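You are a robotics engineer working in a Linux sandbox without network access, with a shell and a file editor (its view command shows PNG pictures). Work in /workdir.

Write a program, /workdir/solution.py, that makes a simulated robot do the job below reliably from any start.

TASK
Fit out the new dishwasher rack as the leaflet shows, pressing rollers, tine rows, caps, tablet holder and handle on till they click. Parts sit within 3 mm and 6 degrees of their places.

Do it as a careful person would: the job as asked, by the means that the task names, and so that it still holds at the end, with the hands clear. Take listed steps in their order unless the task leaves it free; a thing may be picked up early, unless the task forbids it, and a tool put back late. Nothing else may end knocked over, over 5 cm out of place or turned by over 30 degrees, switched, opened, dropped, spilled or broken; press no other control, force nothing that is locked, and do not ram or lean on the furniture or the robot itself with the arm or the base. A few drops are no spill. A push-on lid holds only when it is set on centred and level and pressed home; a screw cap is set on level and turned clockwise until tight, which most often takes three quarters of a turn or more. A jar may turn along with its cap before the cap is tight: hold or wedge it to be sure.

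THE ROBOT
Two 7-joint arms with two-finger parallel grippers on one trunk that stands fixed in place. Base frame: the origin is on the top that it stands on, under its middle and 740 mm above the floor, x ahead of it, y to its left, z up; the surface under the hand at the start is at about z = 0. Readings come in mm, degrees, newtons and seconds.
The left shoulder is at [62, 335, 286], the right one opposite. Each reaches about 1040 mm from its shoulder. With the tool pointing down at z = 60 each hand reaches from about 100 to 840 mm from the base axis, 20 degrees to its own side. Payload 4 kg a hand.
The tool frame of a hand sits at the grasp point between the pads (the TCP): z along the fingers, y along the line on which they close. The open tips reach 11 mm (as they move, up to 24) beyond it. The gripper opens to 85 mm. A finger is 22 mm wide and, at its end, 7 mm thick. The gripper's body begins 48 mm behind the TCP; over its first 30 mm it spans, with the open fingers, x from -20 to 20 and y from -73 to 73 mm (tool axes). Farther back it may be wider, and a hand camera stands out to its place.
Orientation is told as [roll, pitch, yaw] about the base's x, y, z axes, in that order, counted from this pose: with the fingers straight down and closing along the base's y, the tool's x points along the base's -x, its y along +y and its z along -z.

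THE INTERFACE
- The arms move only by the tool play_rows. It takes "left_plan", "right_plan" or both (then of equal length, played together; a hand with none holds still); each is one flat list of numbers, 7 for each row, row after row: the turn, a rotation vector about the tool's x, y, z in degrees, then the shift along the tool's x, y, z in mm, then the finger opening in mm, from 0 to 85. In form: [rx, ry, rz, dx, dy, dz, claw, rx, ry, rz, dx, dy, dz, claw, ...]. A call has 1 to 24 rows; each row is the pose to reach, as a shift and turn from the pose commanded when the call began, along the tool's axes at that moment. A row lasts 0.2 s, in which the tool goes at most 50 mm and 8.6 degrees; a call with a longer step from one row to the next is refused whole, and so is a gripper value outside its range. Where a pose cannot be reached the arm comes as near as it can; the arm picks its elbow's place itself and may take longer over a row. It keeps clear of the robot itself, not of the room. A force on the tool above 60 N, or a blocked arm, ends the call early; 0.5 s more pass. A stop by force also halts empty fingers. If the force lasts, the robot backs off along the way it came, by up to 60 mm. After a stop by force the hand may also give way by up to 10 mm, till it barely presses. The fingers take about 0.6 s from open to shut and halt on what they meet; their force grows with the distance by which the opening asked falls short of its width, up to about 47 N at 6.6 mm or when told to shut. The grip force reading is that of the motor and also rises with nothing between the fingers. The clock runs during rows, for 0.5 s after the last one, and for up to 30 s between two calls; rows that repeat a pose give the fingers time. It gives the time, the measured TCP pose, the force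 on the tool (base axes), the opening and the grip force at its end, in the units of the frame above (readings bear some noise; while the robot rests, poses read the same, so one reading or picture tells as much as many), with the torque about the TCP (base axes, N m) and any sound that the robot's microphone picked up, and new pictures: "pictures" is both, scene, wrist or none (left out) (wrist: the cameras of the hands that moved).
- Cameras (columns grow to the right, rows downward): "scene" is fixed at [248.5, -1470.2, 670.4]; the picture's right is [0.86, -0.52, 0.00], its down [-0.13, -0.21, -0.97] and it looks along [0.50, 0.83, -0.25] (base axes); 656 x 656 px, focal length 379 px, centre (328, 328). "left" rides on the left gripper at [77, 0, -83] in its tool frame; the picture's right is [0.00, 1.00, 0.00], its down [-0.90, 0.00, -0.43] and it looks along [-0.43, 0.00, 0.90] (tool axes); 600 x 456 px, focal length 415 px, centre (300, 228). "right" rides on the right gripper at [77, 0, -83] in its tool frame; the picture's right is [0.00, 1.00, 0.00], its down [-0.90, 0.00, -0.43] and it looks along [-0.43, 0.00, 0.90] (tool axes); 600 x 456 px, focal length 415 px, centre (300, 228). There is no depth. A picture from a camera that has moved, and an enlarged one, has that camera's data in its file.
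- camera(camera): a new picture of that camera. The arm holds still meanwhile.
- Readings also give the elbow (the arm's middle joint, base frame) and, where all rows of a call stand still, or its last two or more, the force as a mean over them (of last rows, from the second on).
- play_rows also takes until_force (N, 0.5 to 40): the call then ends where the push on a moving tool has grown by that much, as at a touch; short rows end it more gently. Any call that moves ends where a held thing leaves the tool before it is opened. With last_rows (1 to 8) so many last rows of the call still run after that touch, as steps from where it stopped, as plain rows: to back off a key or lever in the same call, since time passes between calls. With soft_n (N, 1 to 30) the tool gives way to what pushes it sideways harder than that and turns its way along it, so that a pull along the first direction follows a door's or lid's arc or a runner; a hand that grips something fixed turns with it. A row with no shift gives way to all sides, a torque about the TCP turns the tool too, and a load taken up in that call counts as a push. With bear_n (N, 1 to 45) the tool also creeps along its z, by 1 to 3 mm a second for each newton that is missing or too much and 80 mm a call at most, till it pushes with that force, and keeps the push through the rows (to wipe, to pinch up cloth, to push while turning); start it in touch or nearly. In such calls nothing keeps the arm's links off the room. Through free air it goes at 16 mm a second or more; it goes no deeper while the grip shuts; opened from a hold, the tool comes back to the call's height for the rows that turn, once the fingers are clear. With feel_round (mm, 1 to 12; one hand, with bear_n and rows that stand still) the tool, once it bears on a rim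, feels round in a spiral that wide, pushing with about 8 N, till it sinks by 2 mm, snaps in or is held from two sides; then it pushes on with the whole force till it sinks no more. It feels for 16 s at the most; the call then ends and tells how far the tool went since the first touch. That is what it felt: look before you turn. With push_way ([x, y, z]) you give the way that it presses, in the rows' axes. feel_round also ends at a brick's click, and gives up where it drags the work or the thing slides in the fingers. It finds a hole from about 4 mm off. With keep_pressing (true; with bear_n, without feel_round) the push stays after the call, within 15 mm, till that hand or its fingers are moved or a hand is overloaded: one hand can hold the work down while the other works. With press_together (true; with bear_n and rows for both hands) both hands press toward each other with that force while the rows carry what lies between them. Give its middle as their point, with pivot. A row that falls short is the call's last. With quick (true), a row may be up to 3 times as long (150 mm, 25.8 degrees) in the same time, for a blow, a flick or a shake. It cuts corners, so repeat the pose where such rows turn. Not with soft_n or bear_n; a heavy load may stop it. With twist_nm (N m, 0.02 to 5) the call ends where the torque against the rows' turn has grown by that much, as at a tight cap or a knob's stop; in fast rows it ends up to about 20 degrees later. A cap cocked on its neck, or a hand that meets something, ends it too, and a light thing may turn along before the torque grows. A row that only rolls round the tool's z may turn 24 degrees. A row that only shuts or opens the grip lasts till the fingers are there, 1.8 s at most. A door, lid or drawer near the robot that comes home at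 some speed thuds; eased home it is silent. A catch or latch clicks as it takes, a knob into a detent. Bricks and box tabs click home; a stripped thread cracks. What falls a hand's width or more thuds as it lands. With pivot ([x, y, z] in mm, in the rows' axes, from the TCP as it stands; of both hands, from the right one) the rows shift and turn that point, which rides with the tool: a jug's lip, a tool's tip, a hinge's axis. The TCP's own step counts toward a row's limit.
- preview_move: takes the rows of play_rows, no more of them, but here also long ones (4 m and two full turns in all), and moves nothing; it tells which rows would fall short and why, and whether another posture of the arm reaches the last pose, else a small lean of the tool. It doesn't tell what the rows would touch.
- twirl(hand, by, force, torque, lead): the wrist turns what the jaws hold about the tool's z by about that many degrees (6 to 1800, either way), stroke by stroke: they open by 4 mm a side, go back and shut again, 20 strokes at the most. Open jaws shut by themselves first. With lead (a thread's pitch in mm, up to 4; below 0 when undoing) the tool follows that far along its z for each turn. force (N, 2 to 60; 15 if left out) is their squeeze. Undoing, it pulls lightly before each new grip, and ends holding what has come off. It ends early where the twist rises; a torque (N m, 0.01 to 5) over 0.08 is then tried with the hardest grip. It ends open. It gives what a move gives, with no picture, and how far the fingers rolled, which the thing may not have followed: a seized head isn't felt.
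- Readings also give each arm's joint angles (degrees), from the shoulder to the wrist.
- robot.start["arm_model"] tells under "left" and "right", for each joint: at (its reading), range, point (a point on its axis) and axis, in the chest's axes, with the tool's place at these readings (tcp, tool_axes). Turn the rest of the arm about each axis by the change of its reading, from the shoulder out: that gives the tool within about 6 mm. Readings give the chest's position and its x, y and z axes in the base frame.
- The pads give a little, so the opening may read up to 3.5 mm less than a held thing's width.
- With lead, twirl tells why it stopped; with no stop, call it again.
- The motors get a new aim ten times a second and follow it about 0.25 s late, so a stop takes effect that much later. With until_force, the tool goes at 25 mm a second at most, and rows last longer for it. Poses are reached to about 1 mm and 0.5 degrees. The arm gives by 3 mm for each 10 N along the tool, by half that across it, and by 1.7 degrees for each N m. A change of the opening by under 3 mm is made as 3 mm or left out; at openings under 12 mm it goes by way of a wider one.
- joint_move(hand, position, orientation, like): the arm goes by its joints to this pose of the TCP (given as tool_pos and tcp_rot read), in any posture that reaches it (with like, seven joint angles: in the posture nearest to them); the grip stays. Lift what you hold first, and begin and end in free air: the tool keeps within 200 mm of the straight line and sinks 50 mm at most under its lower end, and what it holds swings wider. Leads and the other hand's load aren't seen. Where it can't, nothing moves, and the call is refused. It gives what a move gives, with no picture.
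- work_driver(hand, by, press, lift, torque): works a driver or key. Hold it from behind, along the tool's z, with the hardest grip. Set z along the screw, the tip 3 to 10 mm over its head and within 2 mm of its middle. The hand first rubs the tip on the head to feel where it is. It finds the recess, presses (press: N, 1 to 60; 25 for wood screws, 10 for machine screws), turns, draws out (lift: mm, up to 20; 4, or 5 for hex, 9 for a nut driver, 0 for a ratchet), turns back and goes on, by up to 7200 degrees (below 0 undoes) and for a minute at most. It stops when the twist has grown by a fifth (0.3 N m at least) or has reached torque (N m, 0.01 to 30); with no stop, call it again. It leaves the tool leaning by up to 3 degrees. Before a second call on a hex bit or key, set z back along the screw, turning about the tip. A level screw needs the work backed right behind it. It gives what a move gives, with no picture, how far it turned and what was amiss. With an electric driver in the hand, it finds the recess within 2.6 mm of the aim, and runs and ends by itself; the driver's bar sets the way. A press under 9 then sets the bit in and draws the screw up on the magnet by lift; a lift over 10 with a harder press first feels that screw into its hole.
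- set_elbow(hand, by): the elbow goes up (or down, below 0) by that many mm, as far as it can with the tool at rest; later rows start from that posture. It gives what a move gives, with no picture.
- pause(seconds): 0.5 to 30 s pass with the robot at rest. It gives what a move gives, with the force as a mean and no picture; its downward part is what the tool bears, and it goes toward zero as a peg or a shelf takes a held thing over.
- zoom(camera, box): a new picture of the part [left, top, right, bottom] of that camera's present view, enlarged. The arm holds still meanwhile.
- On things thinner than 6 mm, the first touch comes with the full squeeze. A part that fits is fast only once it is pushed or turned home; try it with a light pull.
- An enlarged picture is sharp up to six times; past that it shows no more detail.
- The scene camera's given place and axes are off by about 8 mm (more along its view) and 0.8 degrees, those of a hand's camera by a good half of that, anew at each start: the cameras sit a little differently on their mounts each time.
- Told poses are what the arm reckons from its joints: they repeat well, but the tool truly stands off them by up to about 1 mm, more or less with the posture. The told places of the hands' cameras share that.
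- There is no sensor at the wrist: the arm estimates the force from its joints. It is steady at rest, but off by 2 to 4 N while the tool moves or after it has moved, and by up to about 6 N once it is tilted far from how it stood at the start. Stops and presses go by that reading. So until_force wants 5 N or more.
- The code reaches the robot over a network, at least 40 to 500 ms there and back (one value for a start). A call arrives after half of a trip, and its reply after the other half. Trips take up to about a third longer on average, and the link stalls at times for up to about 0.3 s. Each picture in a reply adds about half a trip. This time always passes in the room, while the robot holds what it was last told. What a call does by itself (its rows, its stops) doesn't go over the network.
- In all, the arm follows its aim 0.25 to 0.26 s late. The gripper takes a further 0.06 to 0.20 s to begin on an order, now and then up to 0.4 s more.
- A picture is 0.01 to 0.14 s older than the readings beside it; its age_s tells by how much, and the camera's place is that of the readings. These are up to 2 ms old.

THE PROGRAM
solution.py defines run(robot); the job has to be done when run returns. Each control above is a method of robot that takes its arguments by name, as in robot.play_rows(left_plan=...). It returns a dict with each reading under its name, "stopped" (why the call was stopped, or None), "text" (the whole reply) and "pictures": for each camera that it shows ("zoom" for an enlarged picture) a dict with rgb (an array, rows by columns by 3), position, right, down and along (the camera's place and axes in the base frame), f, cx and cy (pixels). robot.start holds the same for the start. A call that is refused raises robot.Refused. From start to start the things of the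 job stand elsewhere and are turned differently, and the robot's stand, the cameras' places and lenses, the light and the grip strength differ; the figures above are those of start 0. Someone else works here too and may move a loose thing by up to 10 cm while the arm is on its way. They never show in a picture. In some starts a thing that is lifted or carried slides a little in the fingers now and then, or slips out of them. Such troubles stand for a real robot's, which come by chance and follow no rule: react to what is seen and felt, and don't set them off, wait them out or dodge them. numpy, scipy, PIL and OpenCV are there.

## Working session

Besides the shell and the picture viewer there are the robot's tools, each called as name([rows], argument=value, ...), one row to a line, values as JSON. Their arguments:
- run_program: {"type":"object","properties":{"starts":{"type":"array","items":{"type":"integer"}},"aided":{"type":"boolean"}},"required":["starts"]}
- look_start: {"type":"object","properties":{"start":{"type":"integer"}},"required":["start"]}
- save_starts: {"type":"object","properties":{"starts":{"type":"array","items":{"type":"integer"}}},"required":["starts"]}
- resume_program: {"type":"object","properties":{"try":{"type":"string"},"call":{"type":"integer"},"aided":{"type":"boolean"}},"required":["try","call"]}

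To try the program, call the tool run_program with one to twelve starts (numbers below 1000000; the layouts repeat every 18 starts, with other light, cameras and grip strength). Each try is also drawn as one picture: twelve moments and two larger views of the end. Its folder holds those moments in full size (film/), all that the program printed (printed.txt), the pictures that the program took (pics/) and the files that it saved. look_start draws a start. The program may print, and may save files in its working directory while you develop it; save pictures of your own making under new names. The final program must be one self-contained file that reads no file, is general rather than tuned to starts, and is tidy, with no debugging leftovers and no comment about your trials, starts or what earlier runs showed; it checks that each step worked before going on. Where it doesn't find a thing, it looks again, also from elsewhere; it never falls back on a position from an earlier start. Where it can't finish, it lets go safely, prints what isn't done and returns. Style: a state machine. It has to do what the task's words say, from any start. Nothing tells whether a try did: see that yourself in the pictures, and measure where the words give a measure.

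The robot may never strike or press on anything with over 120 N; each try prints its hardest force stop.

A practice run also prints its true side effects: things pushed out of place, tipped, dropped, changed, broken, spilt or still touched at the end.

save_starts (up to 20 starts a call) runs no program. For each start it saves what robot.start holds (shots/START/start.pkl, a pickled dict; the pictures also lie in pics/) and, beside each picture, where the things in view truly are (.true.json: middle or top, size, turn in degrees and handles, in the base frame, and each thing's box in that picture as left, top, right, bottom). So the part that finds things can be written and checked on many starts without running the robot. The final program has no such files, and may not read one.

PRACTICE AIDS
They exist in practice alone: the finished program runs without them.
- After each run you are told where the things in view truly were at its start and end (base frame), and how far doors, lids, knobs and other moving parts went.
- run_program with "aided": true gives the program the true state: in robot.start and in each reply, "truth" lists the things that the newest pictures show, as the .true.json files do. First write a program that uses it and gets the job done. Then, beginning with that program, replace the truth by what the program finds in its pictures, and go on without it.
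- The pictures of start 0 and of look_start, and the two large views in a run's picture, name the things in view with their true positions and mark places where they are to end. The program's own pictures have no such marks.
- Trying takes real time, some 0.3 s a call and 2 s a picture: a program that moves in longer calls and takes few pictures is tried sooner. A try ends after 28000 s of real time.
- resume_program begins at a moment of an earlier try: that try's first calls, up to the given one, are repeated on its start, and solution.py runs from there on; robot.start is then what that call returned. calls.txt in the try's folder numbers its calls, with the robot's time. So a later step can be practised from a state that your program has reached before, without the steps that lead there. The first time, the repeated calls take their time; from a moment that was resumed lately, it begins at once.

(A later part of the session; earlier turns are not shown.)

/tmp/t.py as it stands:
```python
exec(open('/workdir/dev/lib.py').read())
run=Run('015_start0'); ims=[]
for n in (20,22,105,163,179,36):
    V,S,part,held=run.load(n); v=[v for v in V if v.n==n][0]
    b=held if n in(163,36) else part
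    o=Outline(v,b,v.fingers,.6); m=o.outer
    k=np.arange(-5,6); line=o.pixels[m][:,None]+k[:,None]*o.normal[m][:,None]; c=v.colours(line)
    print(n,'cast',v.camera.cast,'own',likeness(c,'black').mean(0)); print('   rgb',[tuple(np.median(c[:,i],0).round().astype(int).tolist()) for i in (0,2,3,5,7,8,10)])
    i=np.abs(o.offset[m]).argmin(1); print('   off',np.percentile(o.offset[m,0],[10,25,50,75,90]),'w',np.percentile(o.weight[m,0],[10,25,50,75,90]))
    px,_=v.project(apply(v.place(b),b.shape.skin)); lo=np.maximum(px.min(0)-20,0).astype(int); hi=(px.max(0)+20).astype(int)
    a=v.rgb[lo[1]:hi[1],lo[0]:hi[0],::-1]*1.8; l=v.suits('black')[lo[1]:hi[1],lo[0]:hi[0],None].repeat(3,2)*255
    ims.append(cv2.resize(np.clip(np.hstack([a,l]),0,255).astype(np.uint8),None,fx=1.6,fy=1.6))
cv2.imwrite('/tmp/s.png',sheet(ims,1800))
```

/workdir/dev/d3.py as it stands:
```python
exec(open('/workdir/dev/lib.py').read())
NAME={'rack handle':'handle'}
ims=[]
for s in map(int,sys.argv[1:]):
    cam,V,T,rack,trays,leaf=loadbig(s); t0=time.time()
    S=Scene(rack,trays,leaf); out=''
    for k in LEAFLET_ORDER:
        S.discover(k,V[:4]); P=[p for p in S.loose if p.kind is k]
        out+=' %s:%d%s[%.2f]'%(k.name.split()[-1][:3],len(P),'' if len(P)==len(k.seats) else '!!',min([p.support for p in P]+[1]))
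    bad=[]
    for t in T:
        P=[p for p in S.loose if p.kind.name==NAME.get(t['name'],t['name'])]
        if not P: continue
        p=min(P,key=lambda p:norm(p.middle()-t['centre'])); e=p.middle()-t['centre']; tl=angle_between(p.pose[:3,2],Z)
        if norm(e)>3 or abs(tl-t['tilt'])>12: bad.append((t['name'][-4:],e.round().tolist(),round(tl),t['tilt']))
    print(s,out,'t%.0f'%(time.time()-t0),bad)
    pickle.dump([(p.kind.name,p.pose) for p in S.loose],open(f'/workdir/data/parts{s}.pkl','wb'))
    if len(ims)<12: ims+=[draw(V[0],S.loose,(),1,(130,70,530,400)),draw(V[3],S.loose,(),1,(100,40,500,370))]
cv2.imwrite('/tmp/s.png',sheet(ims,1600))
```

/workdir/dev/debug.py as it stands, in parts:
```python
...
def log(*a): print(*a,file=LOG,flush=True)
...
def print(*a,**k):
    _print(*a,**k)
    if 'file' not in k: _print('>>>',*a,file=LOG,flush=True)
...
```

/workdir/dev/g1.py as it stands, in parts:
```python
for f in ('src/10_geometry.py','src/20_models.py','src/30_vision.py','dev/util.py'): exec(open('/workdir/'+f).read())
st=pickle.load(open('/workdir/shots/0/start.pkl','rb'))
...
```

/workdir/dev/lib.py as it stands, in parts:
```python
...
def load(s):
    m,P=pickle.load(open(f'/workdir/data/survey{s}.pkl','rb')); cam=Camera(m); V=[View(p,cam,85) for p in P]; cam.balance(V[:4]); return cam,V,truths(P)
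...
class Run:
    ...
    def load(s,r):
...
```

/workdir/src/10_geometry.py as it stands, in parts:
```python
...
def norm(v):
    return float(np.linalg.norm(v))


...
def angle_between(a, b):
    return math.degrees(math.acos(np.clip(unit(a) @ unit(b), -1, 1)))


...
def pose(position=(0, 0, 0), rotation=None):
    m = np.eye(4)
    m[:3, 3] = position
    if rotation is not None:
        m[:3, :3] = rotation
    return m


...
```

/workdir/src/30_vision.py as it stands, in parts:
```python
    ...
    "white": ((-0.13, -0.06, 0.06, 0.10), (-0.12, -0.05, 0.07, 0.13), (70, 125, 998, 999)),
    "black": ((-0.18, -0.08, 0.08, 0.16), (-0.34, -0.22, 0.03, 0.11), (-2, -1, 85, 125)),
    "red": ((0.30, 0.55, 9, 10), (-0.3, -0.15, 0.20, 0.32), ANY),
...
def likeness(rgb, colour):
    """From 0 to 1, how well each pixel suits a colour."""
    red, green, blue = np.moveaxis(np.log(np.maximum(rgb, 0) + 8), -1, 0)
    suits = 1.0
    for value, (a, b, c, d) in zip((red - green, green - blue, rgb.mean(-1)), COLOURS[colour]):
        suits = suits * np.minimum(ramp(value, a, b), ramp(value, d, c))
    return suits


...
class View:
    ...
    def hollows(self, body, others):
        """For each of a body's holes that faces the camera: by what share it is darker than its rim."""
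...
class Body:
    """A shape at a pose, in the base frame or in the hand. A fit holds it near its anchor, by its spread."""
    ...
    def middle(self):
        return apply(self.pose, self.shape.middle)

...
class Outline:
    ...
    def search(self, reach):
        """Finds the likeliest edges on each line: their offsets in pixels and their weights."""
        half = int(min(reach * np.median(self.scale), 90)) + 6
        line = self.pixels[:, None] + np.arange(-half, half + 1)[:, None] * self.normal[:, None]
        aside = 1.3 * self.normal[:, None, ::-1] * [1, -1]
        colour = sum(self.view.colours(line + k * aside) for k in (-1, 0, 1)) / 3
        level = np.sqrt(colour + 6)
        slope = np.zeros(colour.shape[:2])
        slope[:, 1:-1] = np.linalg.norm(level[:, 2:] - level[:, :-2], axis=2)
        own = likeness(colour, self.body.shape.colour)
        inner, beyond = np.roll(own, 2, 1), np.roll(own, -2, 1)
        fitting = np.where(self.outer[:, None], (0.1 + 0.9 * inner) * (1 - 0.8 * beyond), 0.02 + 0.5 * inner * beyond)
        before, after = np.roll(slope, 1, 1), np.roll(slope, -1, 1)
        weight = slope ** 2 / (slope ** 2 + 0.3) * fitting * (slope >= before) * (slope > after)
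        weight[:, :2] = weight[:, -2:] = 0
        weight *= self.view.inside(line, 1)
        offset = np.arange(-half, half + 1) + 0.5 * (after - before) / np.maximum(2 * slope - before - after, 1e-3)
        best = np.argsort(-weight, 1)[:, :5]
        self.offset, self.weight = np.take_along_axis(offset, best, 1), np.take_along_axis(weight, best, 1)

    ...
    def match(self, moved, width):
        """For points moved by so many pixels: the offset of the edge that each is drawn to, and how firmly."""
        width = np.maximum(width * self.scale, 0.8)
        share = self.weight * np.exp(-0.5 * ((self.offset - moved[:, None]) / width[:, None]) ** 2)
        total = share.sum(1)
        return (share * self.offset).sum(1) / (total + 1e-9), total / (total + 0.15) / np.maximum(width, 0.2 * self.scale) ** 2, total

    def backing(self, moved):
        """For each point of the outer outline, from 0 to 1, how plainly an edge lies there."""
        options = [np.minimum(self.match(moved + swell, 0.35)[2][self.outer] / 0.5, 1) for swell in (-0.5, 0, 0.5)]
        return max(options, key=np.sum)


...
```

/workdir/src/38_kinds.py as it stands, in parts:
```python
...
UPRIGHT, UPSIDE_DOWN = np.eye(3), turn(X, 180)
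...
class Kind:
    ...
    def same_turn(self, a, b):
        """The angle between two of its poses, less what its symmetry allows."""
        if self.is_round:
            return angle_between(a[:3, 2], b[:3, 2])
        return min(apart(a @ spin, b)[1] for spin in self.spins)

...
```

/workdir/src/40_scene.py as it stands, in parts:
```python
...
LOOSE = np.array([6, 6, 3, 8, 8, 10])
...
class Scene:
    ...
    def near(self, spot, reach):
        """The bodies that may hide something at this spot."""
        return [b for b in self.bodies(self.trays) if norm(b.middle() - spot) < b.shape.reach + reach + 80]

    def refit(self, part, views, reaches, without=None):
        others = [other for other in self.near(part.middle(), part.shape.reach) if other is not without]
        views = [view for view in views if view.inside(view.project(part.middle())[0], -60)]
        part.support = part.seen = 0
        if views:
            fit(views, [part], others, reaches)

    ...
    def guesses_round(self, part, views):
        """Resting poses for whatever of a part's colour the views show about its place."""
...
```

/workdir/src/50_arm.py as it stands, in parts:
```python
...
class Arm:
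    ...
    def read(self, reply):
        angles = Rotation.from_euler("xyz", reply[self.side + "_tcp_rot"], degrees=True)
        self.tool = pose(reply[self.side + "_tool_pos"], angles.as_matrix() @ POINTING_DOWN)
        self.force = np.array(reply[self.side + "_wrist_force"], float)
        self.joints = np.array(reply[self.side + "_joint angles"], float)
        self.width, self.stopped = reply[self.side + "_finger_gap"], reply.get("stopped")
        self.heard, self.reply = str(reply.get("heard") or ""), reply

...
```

View /tmp/s.png

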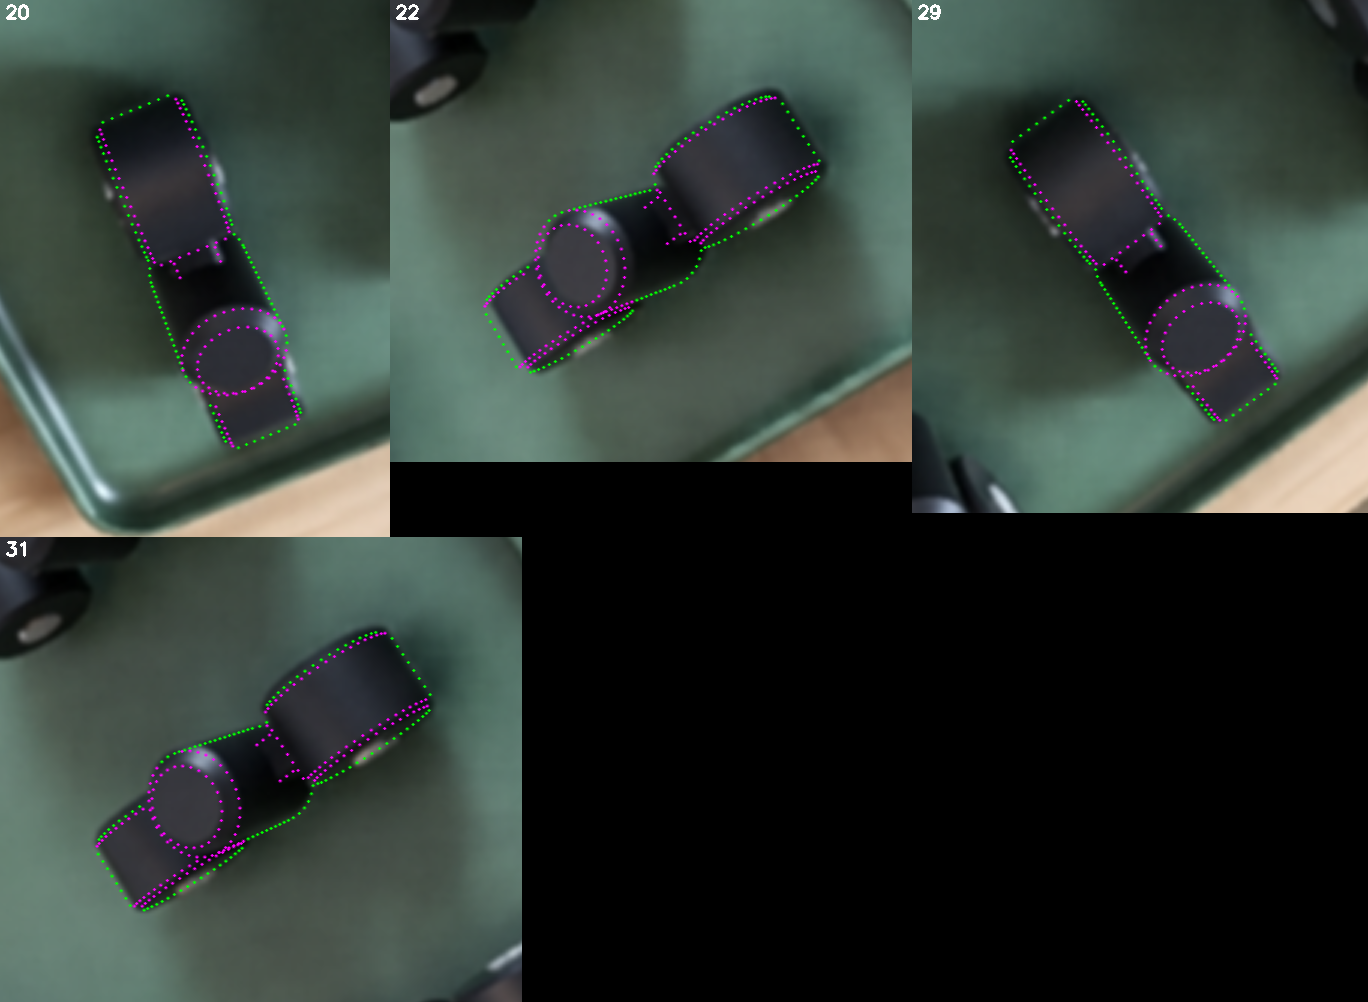

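```bash
cd /workdir && grep camera runs/015_start0/log.txt | tr -d ' \n' | sed 's/camera//g'; sed -i 's/(20,22,105,163,179,36)/(20,22,106,163,180,36)/' /tmp/t.py; python3 /tmp/t.py
```

```text
#3#5#7#9#11#14#16#18#20#22#24#34#36#53#56#58#60#70#78#80#83#93#101#103#106#109#111#113#116#118#120#130#139#142#145#147#149#151#153#163#167#169#171#173#176#178#180#182#184#186#188#190#192#202#210#212#214#224#235#237#241#243#246#249#252#254#256#258#261#263#265#267#26920 cast [0.98 0.99 1.04] own [0.63 0.58 0.55 0.53 0.48 0.35 0.22 0.06 0.02 0.   0.  ]
   rgb [(37, 38, 42), (35, 38, 42), (37, 43, 44), (48, 51, 50), (51, 61, 53), (54, 67, 56), (54, 68, 56)]
   off [-1.76 -1.33 -0.69  1.74  2.59] w [0.09 0.1  0.67 0.89 0.98]
22 cast [0.98 0.99 1.04] own [0.66 0.62 0.53 0.41 0.28 0.15 0.05 0.01 0.   0.   0.  ]
   rgb [(39, 40, 42), (33, 35, 34), (34, 40, 38), (46, 57, 55), (70, 84, 73), (70, 85, 74), (70, 86, 75)]
   off [-4.12 -2.51 -0.98 -0.11  1.08] w [0.1  0.1  0.69 0.94 0.97]
106 cast [0.98 0.99 1.04] own [0.5  0.47 0.4  0.32 0.22 0.16 0.1  0.04 0.03 0.04 0.04]
   rgb [(27, 28, 33), (22, 27, 31), (24, 29, 30), (29, 39, 37), (34, 46, 41), (35, 48, 40), (34, 44, 37)]
   off [-2.86 -0.78  0.09  1.01  2.27] w [0.08 0.1  0.22 0.57 0.86]
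163 cast [0.98 0.99 1.04] own [0.35 0.33 0.32 0.32 0.3  0.23 0.18 0.19 0.19 0.17 0.17]
   rgb [(31, 27, 23), (31, 27, 23), (41, 34, 31), (124, 113, 102), (220, 195, 169), (225, 198, 170), (224, 197, 169)]
   off [-2.05 -1.28 -0.11  0.36  1.  ] w [0.1  0.1  0.1  0.29 0.99]
180 cast [0.98 0.99 1.04] own [0.46 0.42 0.34 0.26 0.2  0.12 0.05 0.03 0.02 0.01 0.01]
   rgb [(26, 30, 29), (27, 37, 33), (34, 41, 39), (47, 57, 56), (69, 89, 83), (73, 96, 90), (75, 98, 92)]
   off [-1.77 -1.39 -0.44  1.    1.91] w [0.08 0.1  0.17 0.54 0.82]
36 cast [0.98 0.99 1.04] own [0.52 0.52 0.5  0.47 0.44 0.38 0.31 0.26 0.24 0.24 0.25]
   rgb [(19, 18, 15), (18, 16, 14), (20, 18, 15), (59, 52, 46), (104, 82, 66), (105, 84, 68), (109, 87, 70)]
   off [-0.93 -0.35 -0.01  1.3   2.89] w [0.1  0.1  0.18 0.65 0.99]
```

View /tmp/s.png

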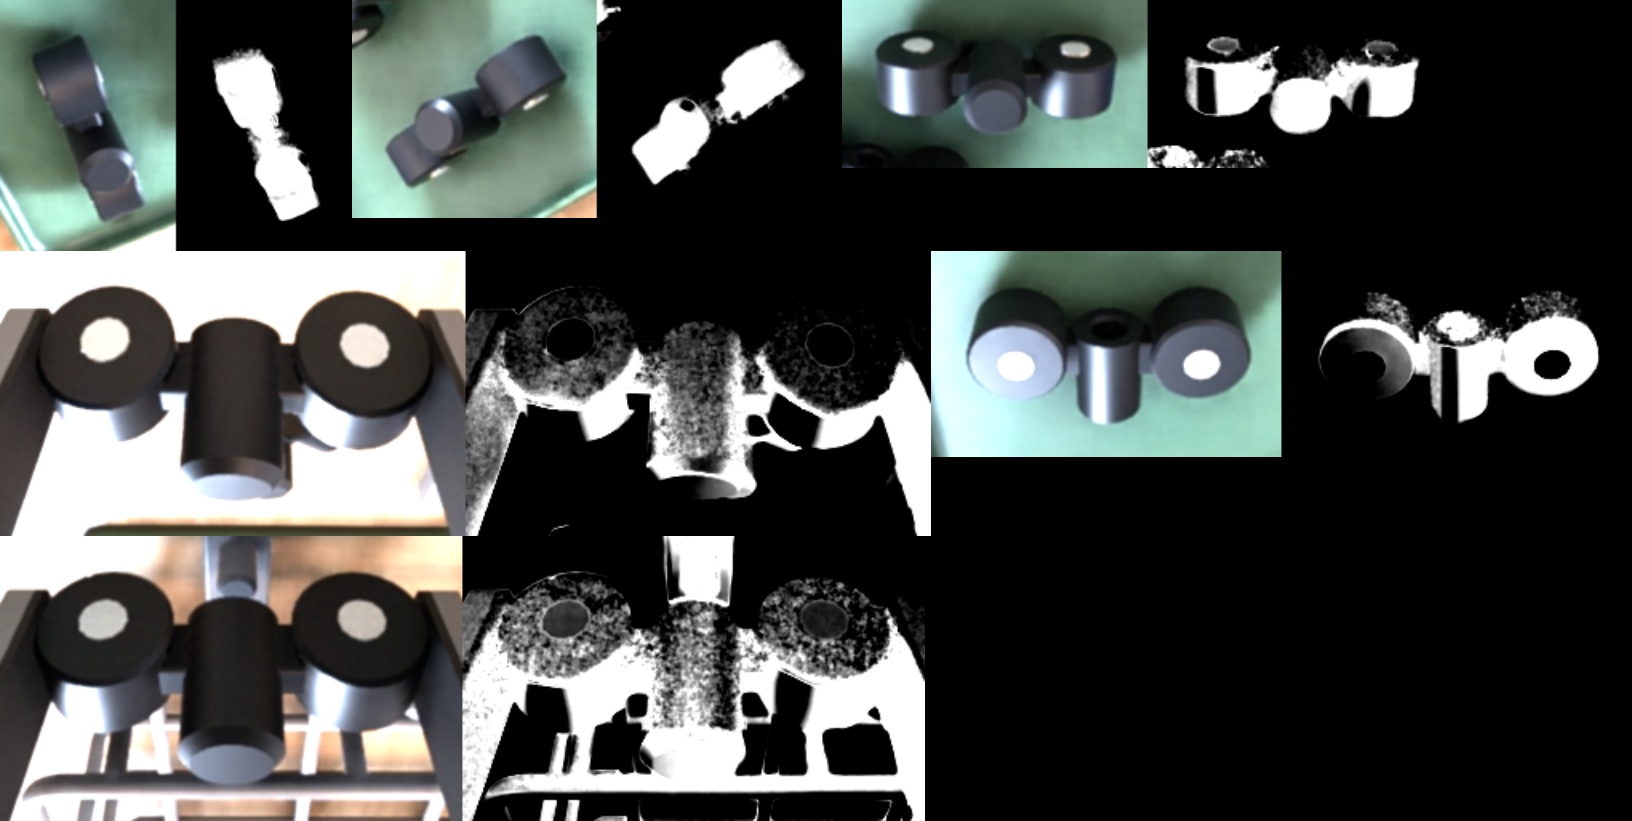

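```bash
cd /workdir && python3 - <<'E'
s=open('src/30_vision.py').read()
s=s.replace('"black": ((-0.18, -0.08, 0.08, 0.16), (-0.34, -0.22, 0.03, 0.11), (-2, -1, 85, 125))','"black": ((-0.14, -0.08, 0.08, 0.13), (-0.28, -0.19, 0.07, 0.11), (-2, -1, 90, 170))')
s=s.replace('''    """From 0 to 1, how well each pixel suits a colour."""
    red, green, blue = np.moveaxis(np.log(np.maximum(rgb, 0) + 8), -1, 0)''','''    """From 0 to 1, how well each pixel suits a colour. Black may take on a tint from its surroundings."""
    red, green, blue = np.moveaxis(np.log(np.maximum(rgb, 0) + (40 if colour == "black" else 8)), -1, 0)''')
s=s.replace('''        inner, beyond = np.roll(own, 2, 1), np.roll(own, -2, 1)
        fitting = np.where(self.outer[:, None], (0.1 + 0.9 * inner) * (1 - 0.8 * beyond), 0.02 + 0.5 * inner * beyond)''','''        inner, beyond = np.maximum(np.roll(own, 2, 1), np.roll(own, 3, 1)), np.roll(own, -2, 1)
        fitting = np.where(self.outer[:, None], (0.15 + 0.85 * inner) * (1 - 0.65 * beyond), 0.02 + 0.5 * inner * beyond)''')
s=s.replace("self.match(moved + swell, 0.35)[2][self.outer] / 0.5, 1)","self.match(moved + swell, 0.35)[2][self.outer] / 0.4, 1)")
open('src/30_vision.py','w').write(s)
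E
cat > dev/v1.py <<'E'
exec(open('/workdir/dev/lib.py').read())
# replay inspections: true support vs rivals
for name in sys.argv[1:]:
    run=Run(name)
    for i,r in enumerate(run.R):
        if r['state']=='inspect' and len(r['views'])==2:
            V,S,part,_=run.load(r); k=part.kind
            S.loose=[b for b in S.loose if b is not part and norm(b.middle()-part.middle())>8]
            res=[]
            P=[part.pose,*S.guesses_round(part,V)]
            for j in range(len(P)+1):
                p=P[j] if j<len(P) else max(res,key=lambda b:b.support).pose@pose(2*k.shape.middle[2]*Z,UPSIDE_DOWN)
                b=Body(k,k.shape,p,LOOSE); S.refit(b,V,(5,2.5,1.2)); res.append(b)
            best=max(res,key=lambda b:b.support); riv=[b for b in res if k.same_turn(b.pose,best.pose)>25]
            hol=lambda b:(np.array([h for v in V for h in v.hollows(b,S.near(b.middle(),0))])*100).round().astype(int).tolist()
            print(name,V[0].n,k.name[-6:],'tilt %d'%angle_between(best.pose[:3,2],Z),'%.2f'%best.support,hol(best),[('%.2f'%b.support,hol(b)) for b in riv][-3:])
E
python3 dev/v1.py 015_start0 015_start2; python3 dev/d3.py 0 5 12 16
```

```text
015_start0 20 r clip tilt 1 0.72 [] [('0.56', []), ('0.56', [])]
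015_start0 56 r clip tilt 90 0.87 [] [('0.45', []), ('0.22', [])]
015_start0 78 r clip tilt 90 0.90 [] [('0.47', []), ('0.48', []), ('0.67', [])]
015_start0 101 r clip tilt 0 0.70 [] [('0.62', []), ('0.57', []), ('0.61', [])]
015_start0 109 r clip tilt 0 0.73 [] [('0.60', []), ('0.62', []), ('0.63', [])]
015_start0 116 r clip tilt 0 0.71 [] [('0.57', []), ('0.63', []), ('0.63', [])]
015_start0 139 r clip tilt 0 0.63 [] [('0.50', []), ('0.61', []), ('0.55', [])]
015_start0 149 r clip tilt 0 0.63 [] [('0.47', []), ('0.58', [])]
015_start0 176 r clip tilt 90 0.87 [] [('0.33', []), ('0.50', []), ('0.46', [])]
015_start0 182 r clip tilt 90 0.86 [] [('0.31', []), ('0.49', []), ('0.48', [])]
015_start0 188 r clip tilt 90 0.88 [] [('0.31', []), ('0.49', []), ('0.45', [])]
015_start0 210 r clip tilt 68 0.80 [] [('0.25', []), ('0.26', []), ('0.59', [])]
015_start0 235 r clip tilt 169 0.10 [] [('0.07', [])]
015_start0 246 r clip tilt 5 0.38 [] [('0.27', [])]
015_start0 256 r clip tilt 0 0.64 [] [('0.61', []), ('0.60', []), ('0.56', [])]
015_start0 265 r clip tilt 173 0.68 [] [('0.66', []), ('0.66', []), ('0.67', [])]
015_start2 20 r clip tilt 1 0.65 [] [('0.50', []), ('0.59', [])]
015_start2 56 r clip tilt 91 0.69 [] [('0.38', []), ('0.22', [])]
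015_start2 78 r clip tilt 91 0.77 [] [('0.33', []), ('0.51', []), ('0.41', [])]
015_start2 84 r clip tilt 90 0.78 [] [('0.35', []), ('0.53', []), ('0.50', [])]
015_start2 90 r clip tilt 90 0.78 [] [('0.35', []), ('0.54', []), ('0.40', [])]
015_start2 96 r clip tilt 90 0.79 [] [('0.34', []), ('0.55', []), ('0.40', [])]
015_start2 121 r clip tilt 0 0.59 [] [('0.58', []), ('0.56', []), ('0.50', [])]
015_start2 130 r clip tilt 3 0.59 [] [('0.53', []), ('0.52', []), ('0.56', [])]
015_start2 139 r clip tilt 3 0.57 [] [('0.51', []), ('0.55', []), ('0.53', [])]
015_start2 148 r clip tilt 0 0.57 [] [('0.56', []), ('0.56', []), ('0.50', [])]
015_start2 157 r clip tilt 0 0.57 [] [('0.49', []), ('0.55', []), ('0.51', [])]
015_start2 163 r clip tilt 173 0.56 [] [('0.56', []), ('0.55', []), ('0.56', [])]
015_start2 169 r clip tilt 173 0.58 [] [('0.55', []), ('0.54', []), ('0.55', [])]
015_start2 175 r clip tilt 1 0.56 [] [('0.56', []), ('0.53', []), ('0.51', [])]
0  cli:6!![0.45] row:4[0.95] cap:6[0.94] hol:1[0.97] hol:1[0.92] div:1[0.95] han:1[0.95] t5 [('lder', [0.0, -0.0, 5.0], 2, 0)]
5  cli:7!![0.48] row:4[0.95] cap:6[0.95] hol:1[0.89] hol:1[0.93] div:1[0.95] han:1[0.89] t6 [('lder', [-1.0, -2.0, 6.0], 179, 0), ('ndle', [-1.0, 1.0, -1.0], 9, 90), (' cap', [0.0, -1.0, -3.0], 89, 90)]
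12  cli:5!![0.62] row:4[0.92] cap:6[0.93] hol:1[0.96] hol:1[0.98] div:1[0.95] han:1[0.69] t5 [('ndle', [10.0, 12.0, 1.0], 88, 90), (' cap', [-1.0, 2.0, 2.0], 97, 90)]
16  cli:6!![0.44] row:5!![0.45] cap:8!![0.49] hol:1[0.64] hol:1[0.96] div:1[0.96] han:1[0.85] t5 [('lder', [-0.0, 1.0, 4.0], 4, 0)]
```

```bash
cd /workdir && ls && wc -l src/* dev/*.py dev/*.sh && cat build.sh && cat src/10_geometry* src/20_models*
```

```text
__pycache__
build.sh
data
dev
pics
runs
shots
solution.py
src
start0
   260 src/10_geometry.py
   199 src/20_models.py
   304 src/30_vision.py
    72 src/35_finding.py
   135 src/38_kinds.py
   166 src/40_scene.py
    91 src/50_arm.py
   213 src/60_planning.py
    86 src/70_hand.py
   273 src/80_job.py
    65 dev/arm0.py
   115 dev/base.py
    17 dev/c1.py
    34 dev/c2.py
    13 dev/d1.py
     9 dev/d2.py
    19 dev/d3.py
    71 dev/debug.py
    23 dev/e1.py
    61 dev/e2.py
    35 dev/e3.py
    79 dev/f1.py
    12 dev/f2.py
    40 dev/f3.py
    30 dev/f4.py
    18 dev/g1.py
     4 dev/k1.py
    40 dev/lib.py
    29 dev/p1.py
    58 dev/shapefit.py
    77 dev/shapes_p.py
    12 dev/show.py
     9 dev/t1.py
    19 dev/t2.py
    44 dev/t3.py
    28 dev/util.py
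    16 dev/v1.py
    10 dev/why.py
     4 dev/lg.sh
  2790 total
#!/bin/bash
cd /workdir
if [ "$1" = final ]; then cat src/*.py > solution.py; else cat src/*.py dev/debug.py > solution.py; [ -n "$1" ] && echo "$1" >> solution.py; fi
python3 -m py_compile solution.py && wc -l solution.py
"""Fits out a dishwasher rack with the left arm, as a state machine.

The hand camera finds the rack and the parts by matching their outlines to models of them. A grasp
planner turns each part upright, sets it on its pegs and presses it home, in the leaflet's order.
Lengths are in mm, angles in degrees, forces in N; a pose is a 4 x 4 matrix.
"""
import copy
import functools
import itertools
import math

import cv2
import numpy as np
from scipy.ndimage import maximum_filter1d
from scipy.spatial.transform import Rotation

X, Y, Z = np.eye(3)


# ---------------------------------------------------------------- geometry

def unit(v):
    v = np.asarray(v, float)
    return v / np.maximum(np.linalg.norm(v, axis=-1, keepdims=True), 1e-9)


def norm(v):
    return float(np.linalg.norm(v))


def turn(axis, degrees=None):
    """The rotation about an axis; without an angle, the axis is a rotation vector in radians."""
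    v = np.asarray(axis, float) if degrees is None else unit(axis) * math.radians(degrees)
    return cv2.Rodrigues(v)[0]


def turn_vector(rotation):
    return Rotation.from_matrix(rotation).as_rotvec()


def angle_between(a, b):
    return math.degrees(math.acos(np.clip(unit(a) @ unit(b), -1, 1)))


def turn_onto(a, b):
    """The shortest rotation that takes direction a to direction b."""
    axis = np.cross(a, b)
    if norm(axis) < 1e-6:
        axis = frame_along(a)[:, 0]
    return turn(axis, angle_between(a, b))


def frame_along(axis):
    z = unit(axis)
    x = unit(np.cross(Y if abs(z[1]) < 0.9 else Z, z))
    return np.column_stack([x, np.cross(z, x), z])


def pose(position=(0, 0, 0), rotation=None):
    m = np.eye(4)
    m[:3, 3] = position
    if rotation is not None:
        m[:3, :3] = rotation
    return m


def inverse(m):
    return pose(-m[:3, :3].T @ m[:3, 3], m[:3, :3].T)


def apply(m, points):
    return np.asarray(points, float) @ m[:3, :3].T + m[:3, 3]


def placed(poses, points):
    """The points as each of many poses puts them."""
    return points @ poses[:, :3, :3].transpose(0, 2, 1).astype(np.float32) + poses[:, None, :3, 3].astype(np.float32)


def shifted(m, by):
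    return pose(by) @ m


def nudged(m, step):
    """A pose after a shift and a turn about its own origin, both along the outer frame's axes."""
    return pose(m[:3, 3] + step[:3], turn(step[3:]) @ m[:3, :3])


def difference(a, b):
    """The step that takes pose b to pose a."""
    return np.r_[a[:3, 3] - b[:3, 3], turn_vector(a[:3, :3] @ b[:3, :3].T)]


def apart(a, b):
    """The distance and the angle between two poses."""
    step = difference(a, b)
    return norm(step[:3]), math.degrees(norm(step[3:]))


def heading(v):
    return math.degrees(math.atan2(v[1], v[0]))


def spaced(low, high, spacing, least=1):
    n = max(least, round((high - low) / spacing))
    return low + (np.arange(n) + 0.5) * (high - low) / n


class Shape:
    """A rigid thing made of boxes and turned pieces, with points along each edge that a camera may see."""

    def __init__(self, colour, spacing=2.0):
        self.colour, self.spacing = colour, spacing
        self.solids, self.steps, self.edges, self.marks = [], [], [], []

    def add_solid(self, is_round, centre, axes, half):
        self.solids.append((is_round, centre, axes, half))
        self.steps.append(1.5 * self.spacing)

    def add_edge(self, points, tangent, face_a, face_b, radius=0.0, side=0.0):
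        rows = np.zeros((len(points), 15))
        rows[:, 0:3], rows[:, 3:6], rows[:, 6:9], rows[:, 9:12] = points, tangent, face_a, face_b
        rows[:, 12:] = radius, side, len(self.solids) - 1
        self.edges.append(rows)

    def box(self, centre, size, bevel=0.0, axes=np.eye(3), corner=None):
        """A box; its edges are rounded by bevel, those along its z by corner."""
        centre, half = np.asarray(centre, float), np.asarray(size, float) / 2
        corner = bevel if corner is None else corner
        self.add_solid(False, centre, axes, half)
        for k in range(3):
            i, j = (k + 1) % 3, (k + 2) % 3
            radius, inset = (corner, bevel) if k == 2 else (bevel, corner)
            along = spaced(inset - half[k], half[k] - inset, self.spacing)
            for si, sj in itertools.product((-1, 1), repeat=2):
                a, b = si * axes[:, i], sj * axes[:, j]
                middle = centre + a * (half[i] - radius) + b * (half[j] - radius)
                self.add_edge(middle + along[:, None] * axes[:, k], axes[:, k], a, b, radius)

    def circle(self, centre, axis, radius, face_a=(0, 1), face_b=(0, 1)):
        """A round edge; its faces' normals are given by their radial and axial parts."""
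        axes = frame_along(axis)
        a = spaced(0, 2 * math.pi, self.spacing / radius, 12)
        out = np.outer(np.cos(a), axes[:, 0]) + np.outer(np.sin(a), axes[:, 1])
        faces = [f[0] * out + f[1] * axes[:, 2] for f in (face_a, face_b)]
        self.add_edge(np.asarray(centre) + radius * out, np.cross(axes[:, 2], out), *faces)

    def rod(self, start, end, radius):
        start, end = np.asarray(start, float), np.asarray(end, float)
        length, axis = norm(end - start), unit(end - start)
        self.add_solid(True, (start + end) / 2, frame_along(axis), np.array([radius, radius, length / 2]))
        self.flanks(start, axis, 0, length, radius)

    def flanks(self, start, axis, low, high, radius):
        points = start + spaced(low, high, self.spacing, 3)[:, None] * axis
        for side in (-1, 1):
            self.add_edge(points, axis, 0, 0, radius, side)

    def post(self, foot, radius, height, chamfer=0.0, axis=Z, foot_chamfer=0.0):
        """A cylinder, with a chamfer at its head and at its foot."""
        foot = np.asarray(foot, float)
        self.add_solid(True, foot + axis * height / 2, frame_along(axis), np.array([radius, radius, height / 2]))
        self.flanks(foot, axis, foot_chamfer, height - chamfer, radius)
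        for end, way, cut in ((foot, -axis, foot_chamfer), (foot + axis * height, axis, chamfer)):
            if cut:
                self.circle(end - way * cut, way, radius, (1, 0), (0.7071, 0.7071))
                self.circle(end, way, radius - cut, (0.7071, 0.7071), (0, 1))
            else:
                self.circle(end, way, radius, (1, 0), (0, 1))

    def mark(self, centre, normal, radius):
        """A hole in a face, which looks darker than the face round it."""
        self.marks.append((np.asarray(centre, float), np.asarray(normal, float), radius))

    def finish(self, blocks=None):
        """Ends the building; blocks is a shape that stands for this one as an obstacle."""
        table = np.vstack(self.edges)
        self.point, self.tangent, self.face_a, self.face_b = (table[:, k:k + 3] for k in (0, 3, 6, 9))
        self.radius, self.side, self.piece = table[:, 12], table[:, 13], table[:, 14].astype(int)
        self.round, self.centre, self.axes, self.half = (np.array(v) for v in zip(*self.solids))
        self.skin = np.vstack([self.surface(k) for k in range(len(self.solids))])
        self.corners = np.array([self.hull(k) for k in range(len(self.solids))])
        self.blocks = self.corners if blocks is None else blocks.finish().corners
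        self.middle, self.size = (self.skin.min(0) + self.skin.max(0)) / 2, np.ptp(self.skin, axis=0)
        self.reach = np.linalg.norm(self.skin - self.middle, axis=1).max()
        return self

    def hull(self, k):
        """Thirty-two points that span one piece."""
        a = spaced(0, 2 * math.pi, math.pi / 8)
        ring = np.column_stack([np.cos(a), np.sin(a)])
        ring = ring if self.round[k] else np.sign(ring)
        points = np.vstack([np.column_stack([ring, np.full(16, z)]) for z in (-1, 1)])
        return (points * self.half[k]) @ self.axes[k].T + self.centre[k]

    def surface(self, k):
        """Points all over one piece."""
        half, step = self.half[k], self.steps[k]
        ticks = [np.linspace(-h, h, max(2, round(2 * h / step) + 1)) for h in half]
        if self.round[k]:
            a = spaced(0, 2 * math.pi, step / half[0], 6)
            ring = np.column_stack([np.cos(a), np.sin(a), 0 * a]) * half[0]
            points = [ring + z * Z for z in ticks[2]]
            points += [ring * r / half[0] + z * Z for r in np.arange(half[0] - step, 0, -step) for z in ticks[2][[0, -1]]]
            points = np.vstack(points)
        else:
            points = np.stack(np.meshgrid(*ticks), -1).reshape(-1, 3)
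            points = points[(np.abs(points) > half - 1e-6).any(1)]
        return points @ self.axes[k].T + self.centre[k]

    def distance(self, points):
        """How far points lie outside the shape; below zero inside."""
        local = np.abs((points[None] - self.centre[:, None]) @ self.axes)
        local[self.round, :, 0] = np.hypot(local[self.round, :, 0], local[self.round, :, 1])
        local[self.round, :, 1] = -1e3
        over = local - self.half[:, None]
        return (np.linalg.norm(np.maximum(over, 0), axis=2) + np.minimum(over.max(2), 0)).min(0)

    def room(self, points, most):
        """The distances of an array of points, as far as they are less than most."""
        near = (np.abs(points - self.middle) < self.size / 2 + most).all(-1)
        room = np.full(near.shape, float(most))
        room[near] = np.minimum(self.distance(points[near]), most)
        return room

    def entries(self, eye, points, shrink=0.0):
        """Where the rays from the eye enter each piece, with 1 at the points and infinity for a miss."""
        o = ((eye - self.centre)[:, None] @ self.axes).astype(np.float32)
        d = (points - eye).astype(np.float32)[None] @ self.axes.astype(np.float32)
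        d[np.abs(d) < 1e-6] = 1e-6
        half = (self.half[:, None] - shrink).astype(np.float32)
        middle, wide = -o / d, np.abs(half / d)
        near, far = middle - wide, middle + wide
        if self.round.any():
            ro, rd = o[self.round], d[self.round]
            a = rd[..., 0] ** 2 + rd[..., 1] ** 2
            middle = -(ro[..., 0] * rd[..., 0] + ro[..., 1] * rd[..., 1]) / a
            miss = (ro[..., 0] + middle * rd[..., 0]) ** 2 + (ro[..., 1] + middle * rd[..., 1]) ** 2
            wide = (half[self.round][..., 0] ** 2 - miss) / a
            wide = np.sign(wide) * np.sqrt(np.abs(wide))
            near[self.round, :, 0], far[self.round, :, 0] = middle - wide, middle + wide
        near = np.maximum(np.maximum(near[..., 0], near[..., 1]), near[..., 2])
        far = np.minimum(np.minimum(far[..., 0], far[..., 1]), far[..., 2])
        return np.where((near < far) & (far > 0), near, np.inf)

    def edge_points(self, eye, which=slice(None)):
        """The edge points as seen from the eye: places, outward directions, on a silhouette, on a crease."""
        point, tangent, radius = self.point[which], self.tangent[which], self.radius[which]
        face_a, face_b, side = self.face_a[which], self.face_b[which], self.side[which]
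        ray = eye - point
        across = ray - (ray * tangent).sum(1)[:, None] * tangent
        sine = np.minimum(radius / np.maximum(np.linalg.norm(across, axis=1), 1e-6), 1)[:, None]
        across = unit(across)
        out, between = np.cross(tangent, across), unit(face_a + face_b)
        out *= np.where(side != 0, side, np.where((out * between).sum(1) < 0, -1, 1))[:, None]
        sees_a, sees_b = (ray * face_a).sum(1) > radius, (ray * face_b).sum(1) > radius
        silhouette = (sees_a != sees_b) | (side != 0)
        crease = sees_a & sees_b & (radius < 1.3)
        offset = np.where(silhouette[:, None], np.sqrt(1 - sine ** 2) * out + sine * across, between)
        return point + radius[:, None] * offset, out, silhouette, crease


# ---------------------------------------------------------------- what the things look like

ROLLER_PEGS = [(x, y, 10) for x in (-152, 152) for y in (-66, 66)]
ROW_PLACES = [(-45, y, 10) for y in (-66, -22, 22, 66)]
PRONG_TOPS = [(-122 + 34 * k, 104, 88) for k in range(6)]
CUP_PEG, POCKET, HANDLE_PLACE = (92, -62, 10), (92, 36, 10), (0, -105, 52)
TRAY_SIZE, TRAY_FLOOR, TRAY_RIM, TRAY_WALL = np.array([248.0, 308.0]), 4.0, 10.0, 4.0
LEAFLET_SIZE, LEAFLET_LEAN = (410.0, 294.0), 26.0
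BENCH_AXES = turn(Z, 45)
BENCH_LOW, BENCH_HIGH = np.array([0.0, -350.0]), np.array([1300.0, 330.0])


def rack_shape():
    s = Shape("grey", 4.0)
    for x in (-107, 17):
        s.box((x, 0, 4.9), (13.7, 208, 9.8))
        for _, y, z in ROW_PLACES:
            s.post((x, y, z), 4, 9, 1)
    for x, y, z in ROLLER_PEGS:
        inner, outer = (126, 160) if x > 0 else (-113.8, -160)
        s.box(((inner + outer) / 2, y, 5), (abs(outer - inner), 14, 10))
        s.post((x, y, z), 4, 10, 1)
    s.box((93, 0, 5), (66, 208, 10))
    s.post(CUP_PEG, 5, 8, 1)
    s.box((0, -105, 48), (90, 14, 8))
    for side in (-1, 1):
        s.box((POCKET[0] + side * 30.85, POCKET[1], 14), (3.2, 108.4, 8))
        s.box((POCKET[0], POCKET[1] + side * 52.6, 14), (58.5, 3.2, 8))
        s.post(np.add(HANDLE_PLACE, side * 34 * X), 4, 9, 1)
        s.rod((-126, side * 104, 48), (126, side * 104, 48), 2.1)
        s.rod((side * 132, -98, 48), (side * 132, 98, 48), 2.1)
    for x, y, z in PRONG_TOPS:
        s.post((x, y, 48), 3, z - 48, 0.8)
    for y in (-88, -44, 0, 44, 88):
        s.rod((-122, y, 5.6), (60, y, 5.6), 1.7)
    for x in (-77.6, -44.6, -11.6, 45.2):
        s.rod((x, -96, 5.6), (x, 96, 5.6), 1.7)
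    blocks = copy.deepcopy(s)
    for side in (-1, 1):
        blocks.box((0, side * 101, 25), (266, 10, 50))
        blocks.box((side * 128.5, 0, 25), (11, 210, 50))
    return s.finish(blocks)


def tray_shape():
    s = Shape("green", 8.0)
    s.box((0, 0, TRAY_RIM / 2), (*TRAY_SIZE, TRAY_RIM), 2.5, corner=11)
    blocks = Shape("green", 40.0)
    blocks.box((0, 0, TRAY_FLOOR / 2), (*TRAY_SIZE, TRAY_FLOOR))
    for side in (-1, 1):
        x, y = side * (TRAY_SIZE - TRAY_WALL) / 2
        blocks.box((x, 0, TRAY_RIM / 2), (TRAY_WALL, TRAY_SIZE[1], TRAY_RIM))
        blocks.box((0, y, TRAY_RIM / 2), (TRAY_SIZE[0], TRAY_WALL, TRAY_RIM))
    return s.finish(blocks)


def leaflet_shape():
    """The board, which leans back from its foot along the x axis, toward y."""
    s = Shape("white", 12.0)
    axes = turn(X, -LEAFLET_LEAN)
    s.box(axes @ (0, 1.5, LEAFLET_SIZE[1] / 2), (LEAFLET_SIZE[0], 3, LEAFLET_SIZE[1]), axes=axes)
    blocks = Shape("white", 60.0)
    for _, y, z in spaced(0, LEAFLET_SIZE[1] + 10, 15)[:, None] * axes[:, 2]:
        blocks.box((0, y + 52, z / 2), (LEAFLET_SIZE[0] + 10, 120, z))
    return s.finish(blocks)


def robot_feet_shape():
    s = Shape("white", 12.0)
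    s.post((60, 330, 0), 50, 340)
    s.post((60, -330, 0), 50, 340)
    s.post((0, 0, 0), 70, 170)
    return s.finish()


def roller_shape():
    s = Shape("black", 1.5)
    s.post((0, 0, 7), 8.5, 26, 2)
    for side in (-1, 1):
        s.post((-7, side * 22, 12), 12, 14, 0.8, X, 0.8)
        s.box((0, side * 10, 13.5), (7, 6, 9))
    return s.finish()


def row_shape():
    s = Shape("white", 2.0)
    s.box((0, 0, 6.5), (112, 14, 13), 0.8)
    s.box((0, 0, 23.25), (26, 12, 24.5), 1.2)
    for side in (-1, 1):
        s.post((side * 62, 0, 0), 8.5, 15, 2)
        s.mark((side * 62, 0, 0), -Z, 5.0)
        for x, z in ((26, 13), (44, 13), (62, 14.9)):
            s.post((side * x, 0, z), 2.25, 52 - z, 0.7)
    return s.finish()


def cap_shape():
    s = Shape("red", 1.5)
    s.post((0, 0, 0), 7, 19, 2)
    s.mark((0, 0, 0), -Z, 4.0)
    return s.finish()


def cup_shape():
    s = Shape("orange", 2.0)
    s.post((0, 0, 0), 19, 27.7)
    s.circle((0, 0, 27.7), Z, 15.6)
    s.mark((0, 0, 27.7), Z, 15.6)
    return s.finish()


def basket_shape():
    s = Shape("blue", 3.0)
    s.box((0, 0, 31), (56, 100, 62), 0.8, corner=4)
    s.mark((0, 0, 62), Z, 25.0)
    return s.finish()


def divider_shape():
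    s = Shape("yellow", 3.0)
    s.box((0, 0, 27.5), (3, 91, 55), 0.5)
    s.box((0, 0, 27.5), (47, 3, 55), 0.5)
    s.post((0, 0, 53), 8, 29, 2)
    return s.finish()


def handle_shape():
    s = Shape("teal", 2.0)
    s.box((0, 0, 10), (56, 12, 20), 1.2)
    for side in (-1, 1):
        s.post((side * 34, 0, 0), 8.5, 22, 2)
        s.mark((side * 34, 0, 0), -Z, 5.0)
    return s.finish()


OPEN, PAD_WIDTH, PAD_LENGTH, PAD_THICKNESS = 85.0, 22.0, 37.5, 7.3


def finger_tip(gap):
    """How far the fingers reach beyond the TCP: they swing forward as they close."""
    return math.sqrt(57.5 ** 2 - (gap / 2 - 5.6) ** 2) - 34.0


@functools.cache
def finger_shape(gap):
    """The fingers in the tool frame: the pads first, then what backs them, then their links."""
    s = Shape("black", 2.5)
    tip, inside = finger_tip(gap), gap / 2

    def link(side, start, end, width, thickness):
        start, end = np.array([0, side * start[0], start[1]]), np.array([0, side * end[0], end[1]])
        along = unit(end - start)
        s.box((start + end) / 2, (width, thickness, norm(end - start)), axes=np.column_stack([X, np.cross(along, X), along]))

    for side in (-1, 1):
        s.box((0, side * (inside + PAD_THICKNESS / 2), tip - PAD_LENGTH / 2), (PAD_WIDTH, PAD_THICKNESS, PAD_LENGTH))
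    for side in (-1, 1):
        link(side, (inside + 5.5, tip - 7.5), (inside + 11, tip - 13.5), 14, 5)
        link(side, (inside + 9.5, tip - 12), (inside + 9.5, tip - 40), 15, 7)
    s.spacing = 7.0
    for side in (-1, 1):
        link(side, (inside + 3, tip - 46), (inside + 31, tip - 47), 28, 15)
        link(side, (inside + 24, tip - 45), (59, -78 - 0.15 * gap), 28, 14)
        link(side, (inside + 8, tip - 41), (13, -82), 38, 12)
    return s.finish()


@functools.cache
def finger_points(gap):
    """Points on the fingers that stand for them in a test for room, the tips first, and the slack round each."""
    shape = finger_shape(gap)
    edges = shape.point[shape.piece < 6]
    pads = edges[np.abs(edges[:, 1]) < gap / 2 + 0.1]
    close = np.vstack([edges, pads + np.sign(pads[:, 1:2]) * Y * PAD_THICKNESS / 2])
    points = np.vstack([close, *(shape.surface(k) for k in range(6, len(shape.solids)))])
    slack = np.where(np.arange(len(points)) < len(close), 0.0, 1.5)
    order = [k for k in np.argsort(-points[:, 2]) if k < len(close) or points[k, 2] > -85]
    return points[order].astype(np.float32), slack[order].astype(np.float32)


def palm_shape():
    """The rest of the hand: the gripper's body, the camera on its stalk, the block opposite, and the wrist."""
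    s = Shape("black", 9.0)
    s.box((0, 0, -76), (42, 56, 56))
    s.box((0, 0, -87), (42, 130, 36))
    s.box((82.5, 0, -94.5), (26, 26, 26), axes=turn(Y, -25.5))
    s.rod((75, 0, -102), (36, 0, -120), 6)
    s.box((-41, 0, -100), (26, 34, 36))
    s.spacing = 13.0
    s.box((55, 0, -148), (46, 60, 24))
    s.rod((0, 0, -98), (0, 0, -150), 39)
    s.rod((0, 0, -150), (0, 0, -330), 47)
    return s.finish()


RACK, TRAY, LEAFLET, ROBOT_FEET = rack_shape(), tray_shape(), leaflet_shape(), robot_feet_shape()
PALM_POINTS = palm_shape().skin.astype(np.float32)
```

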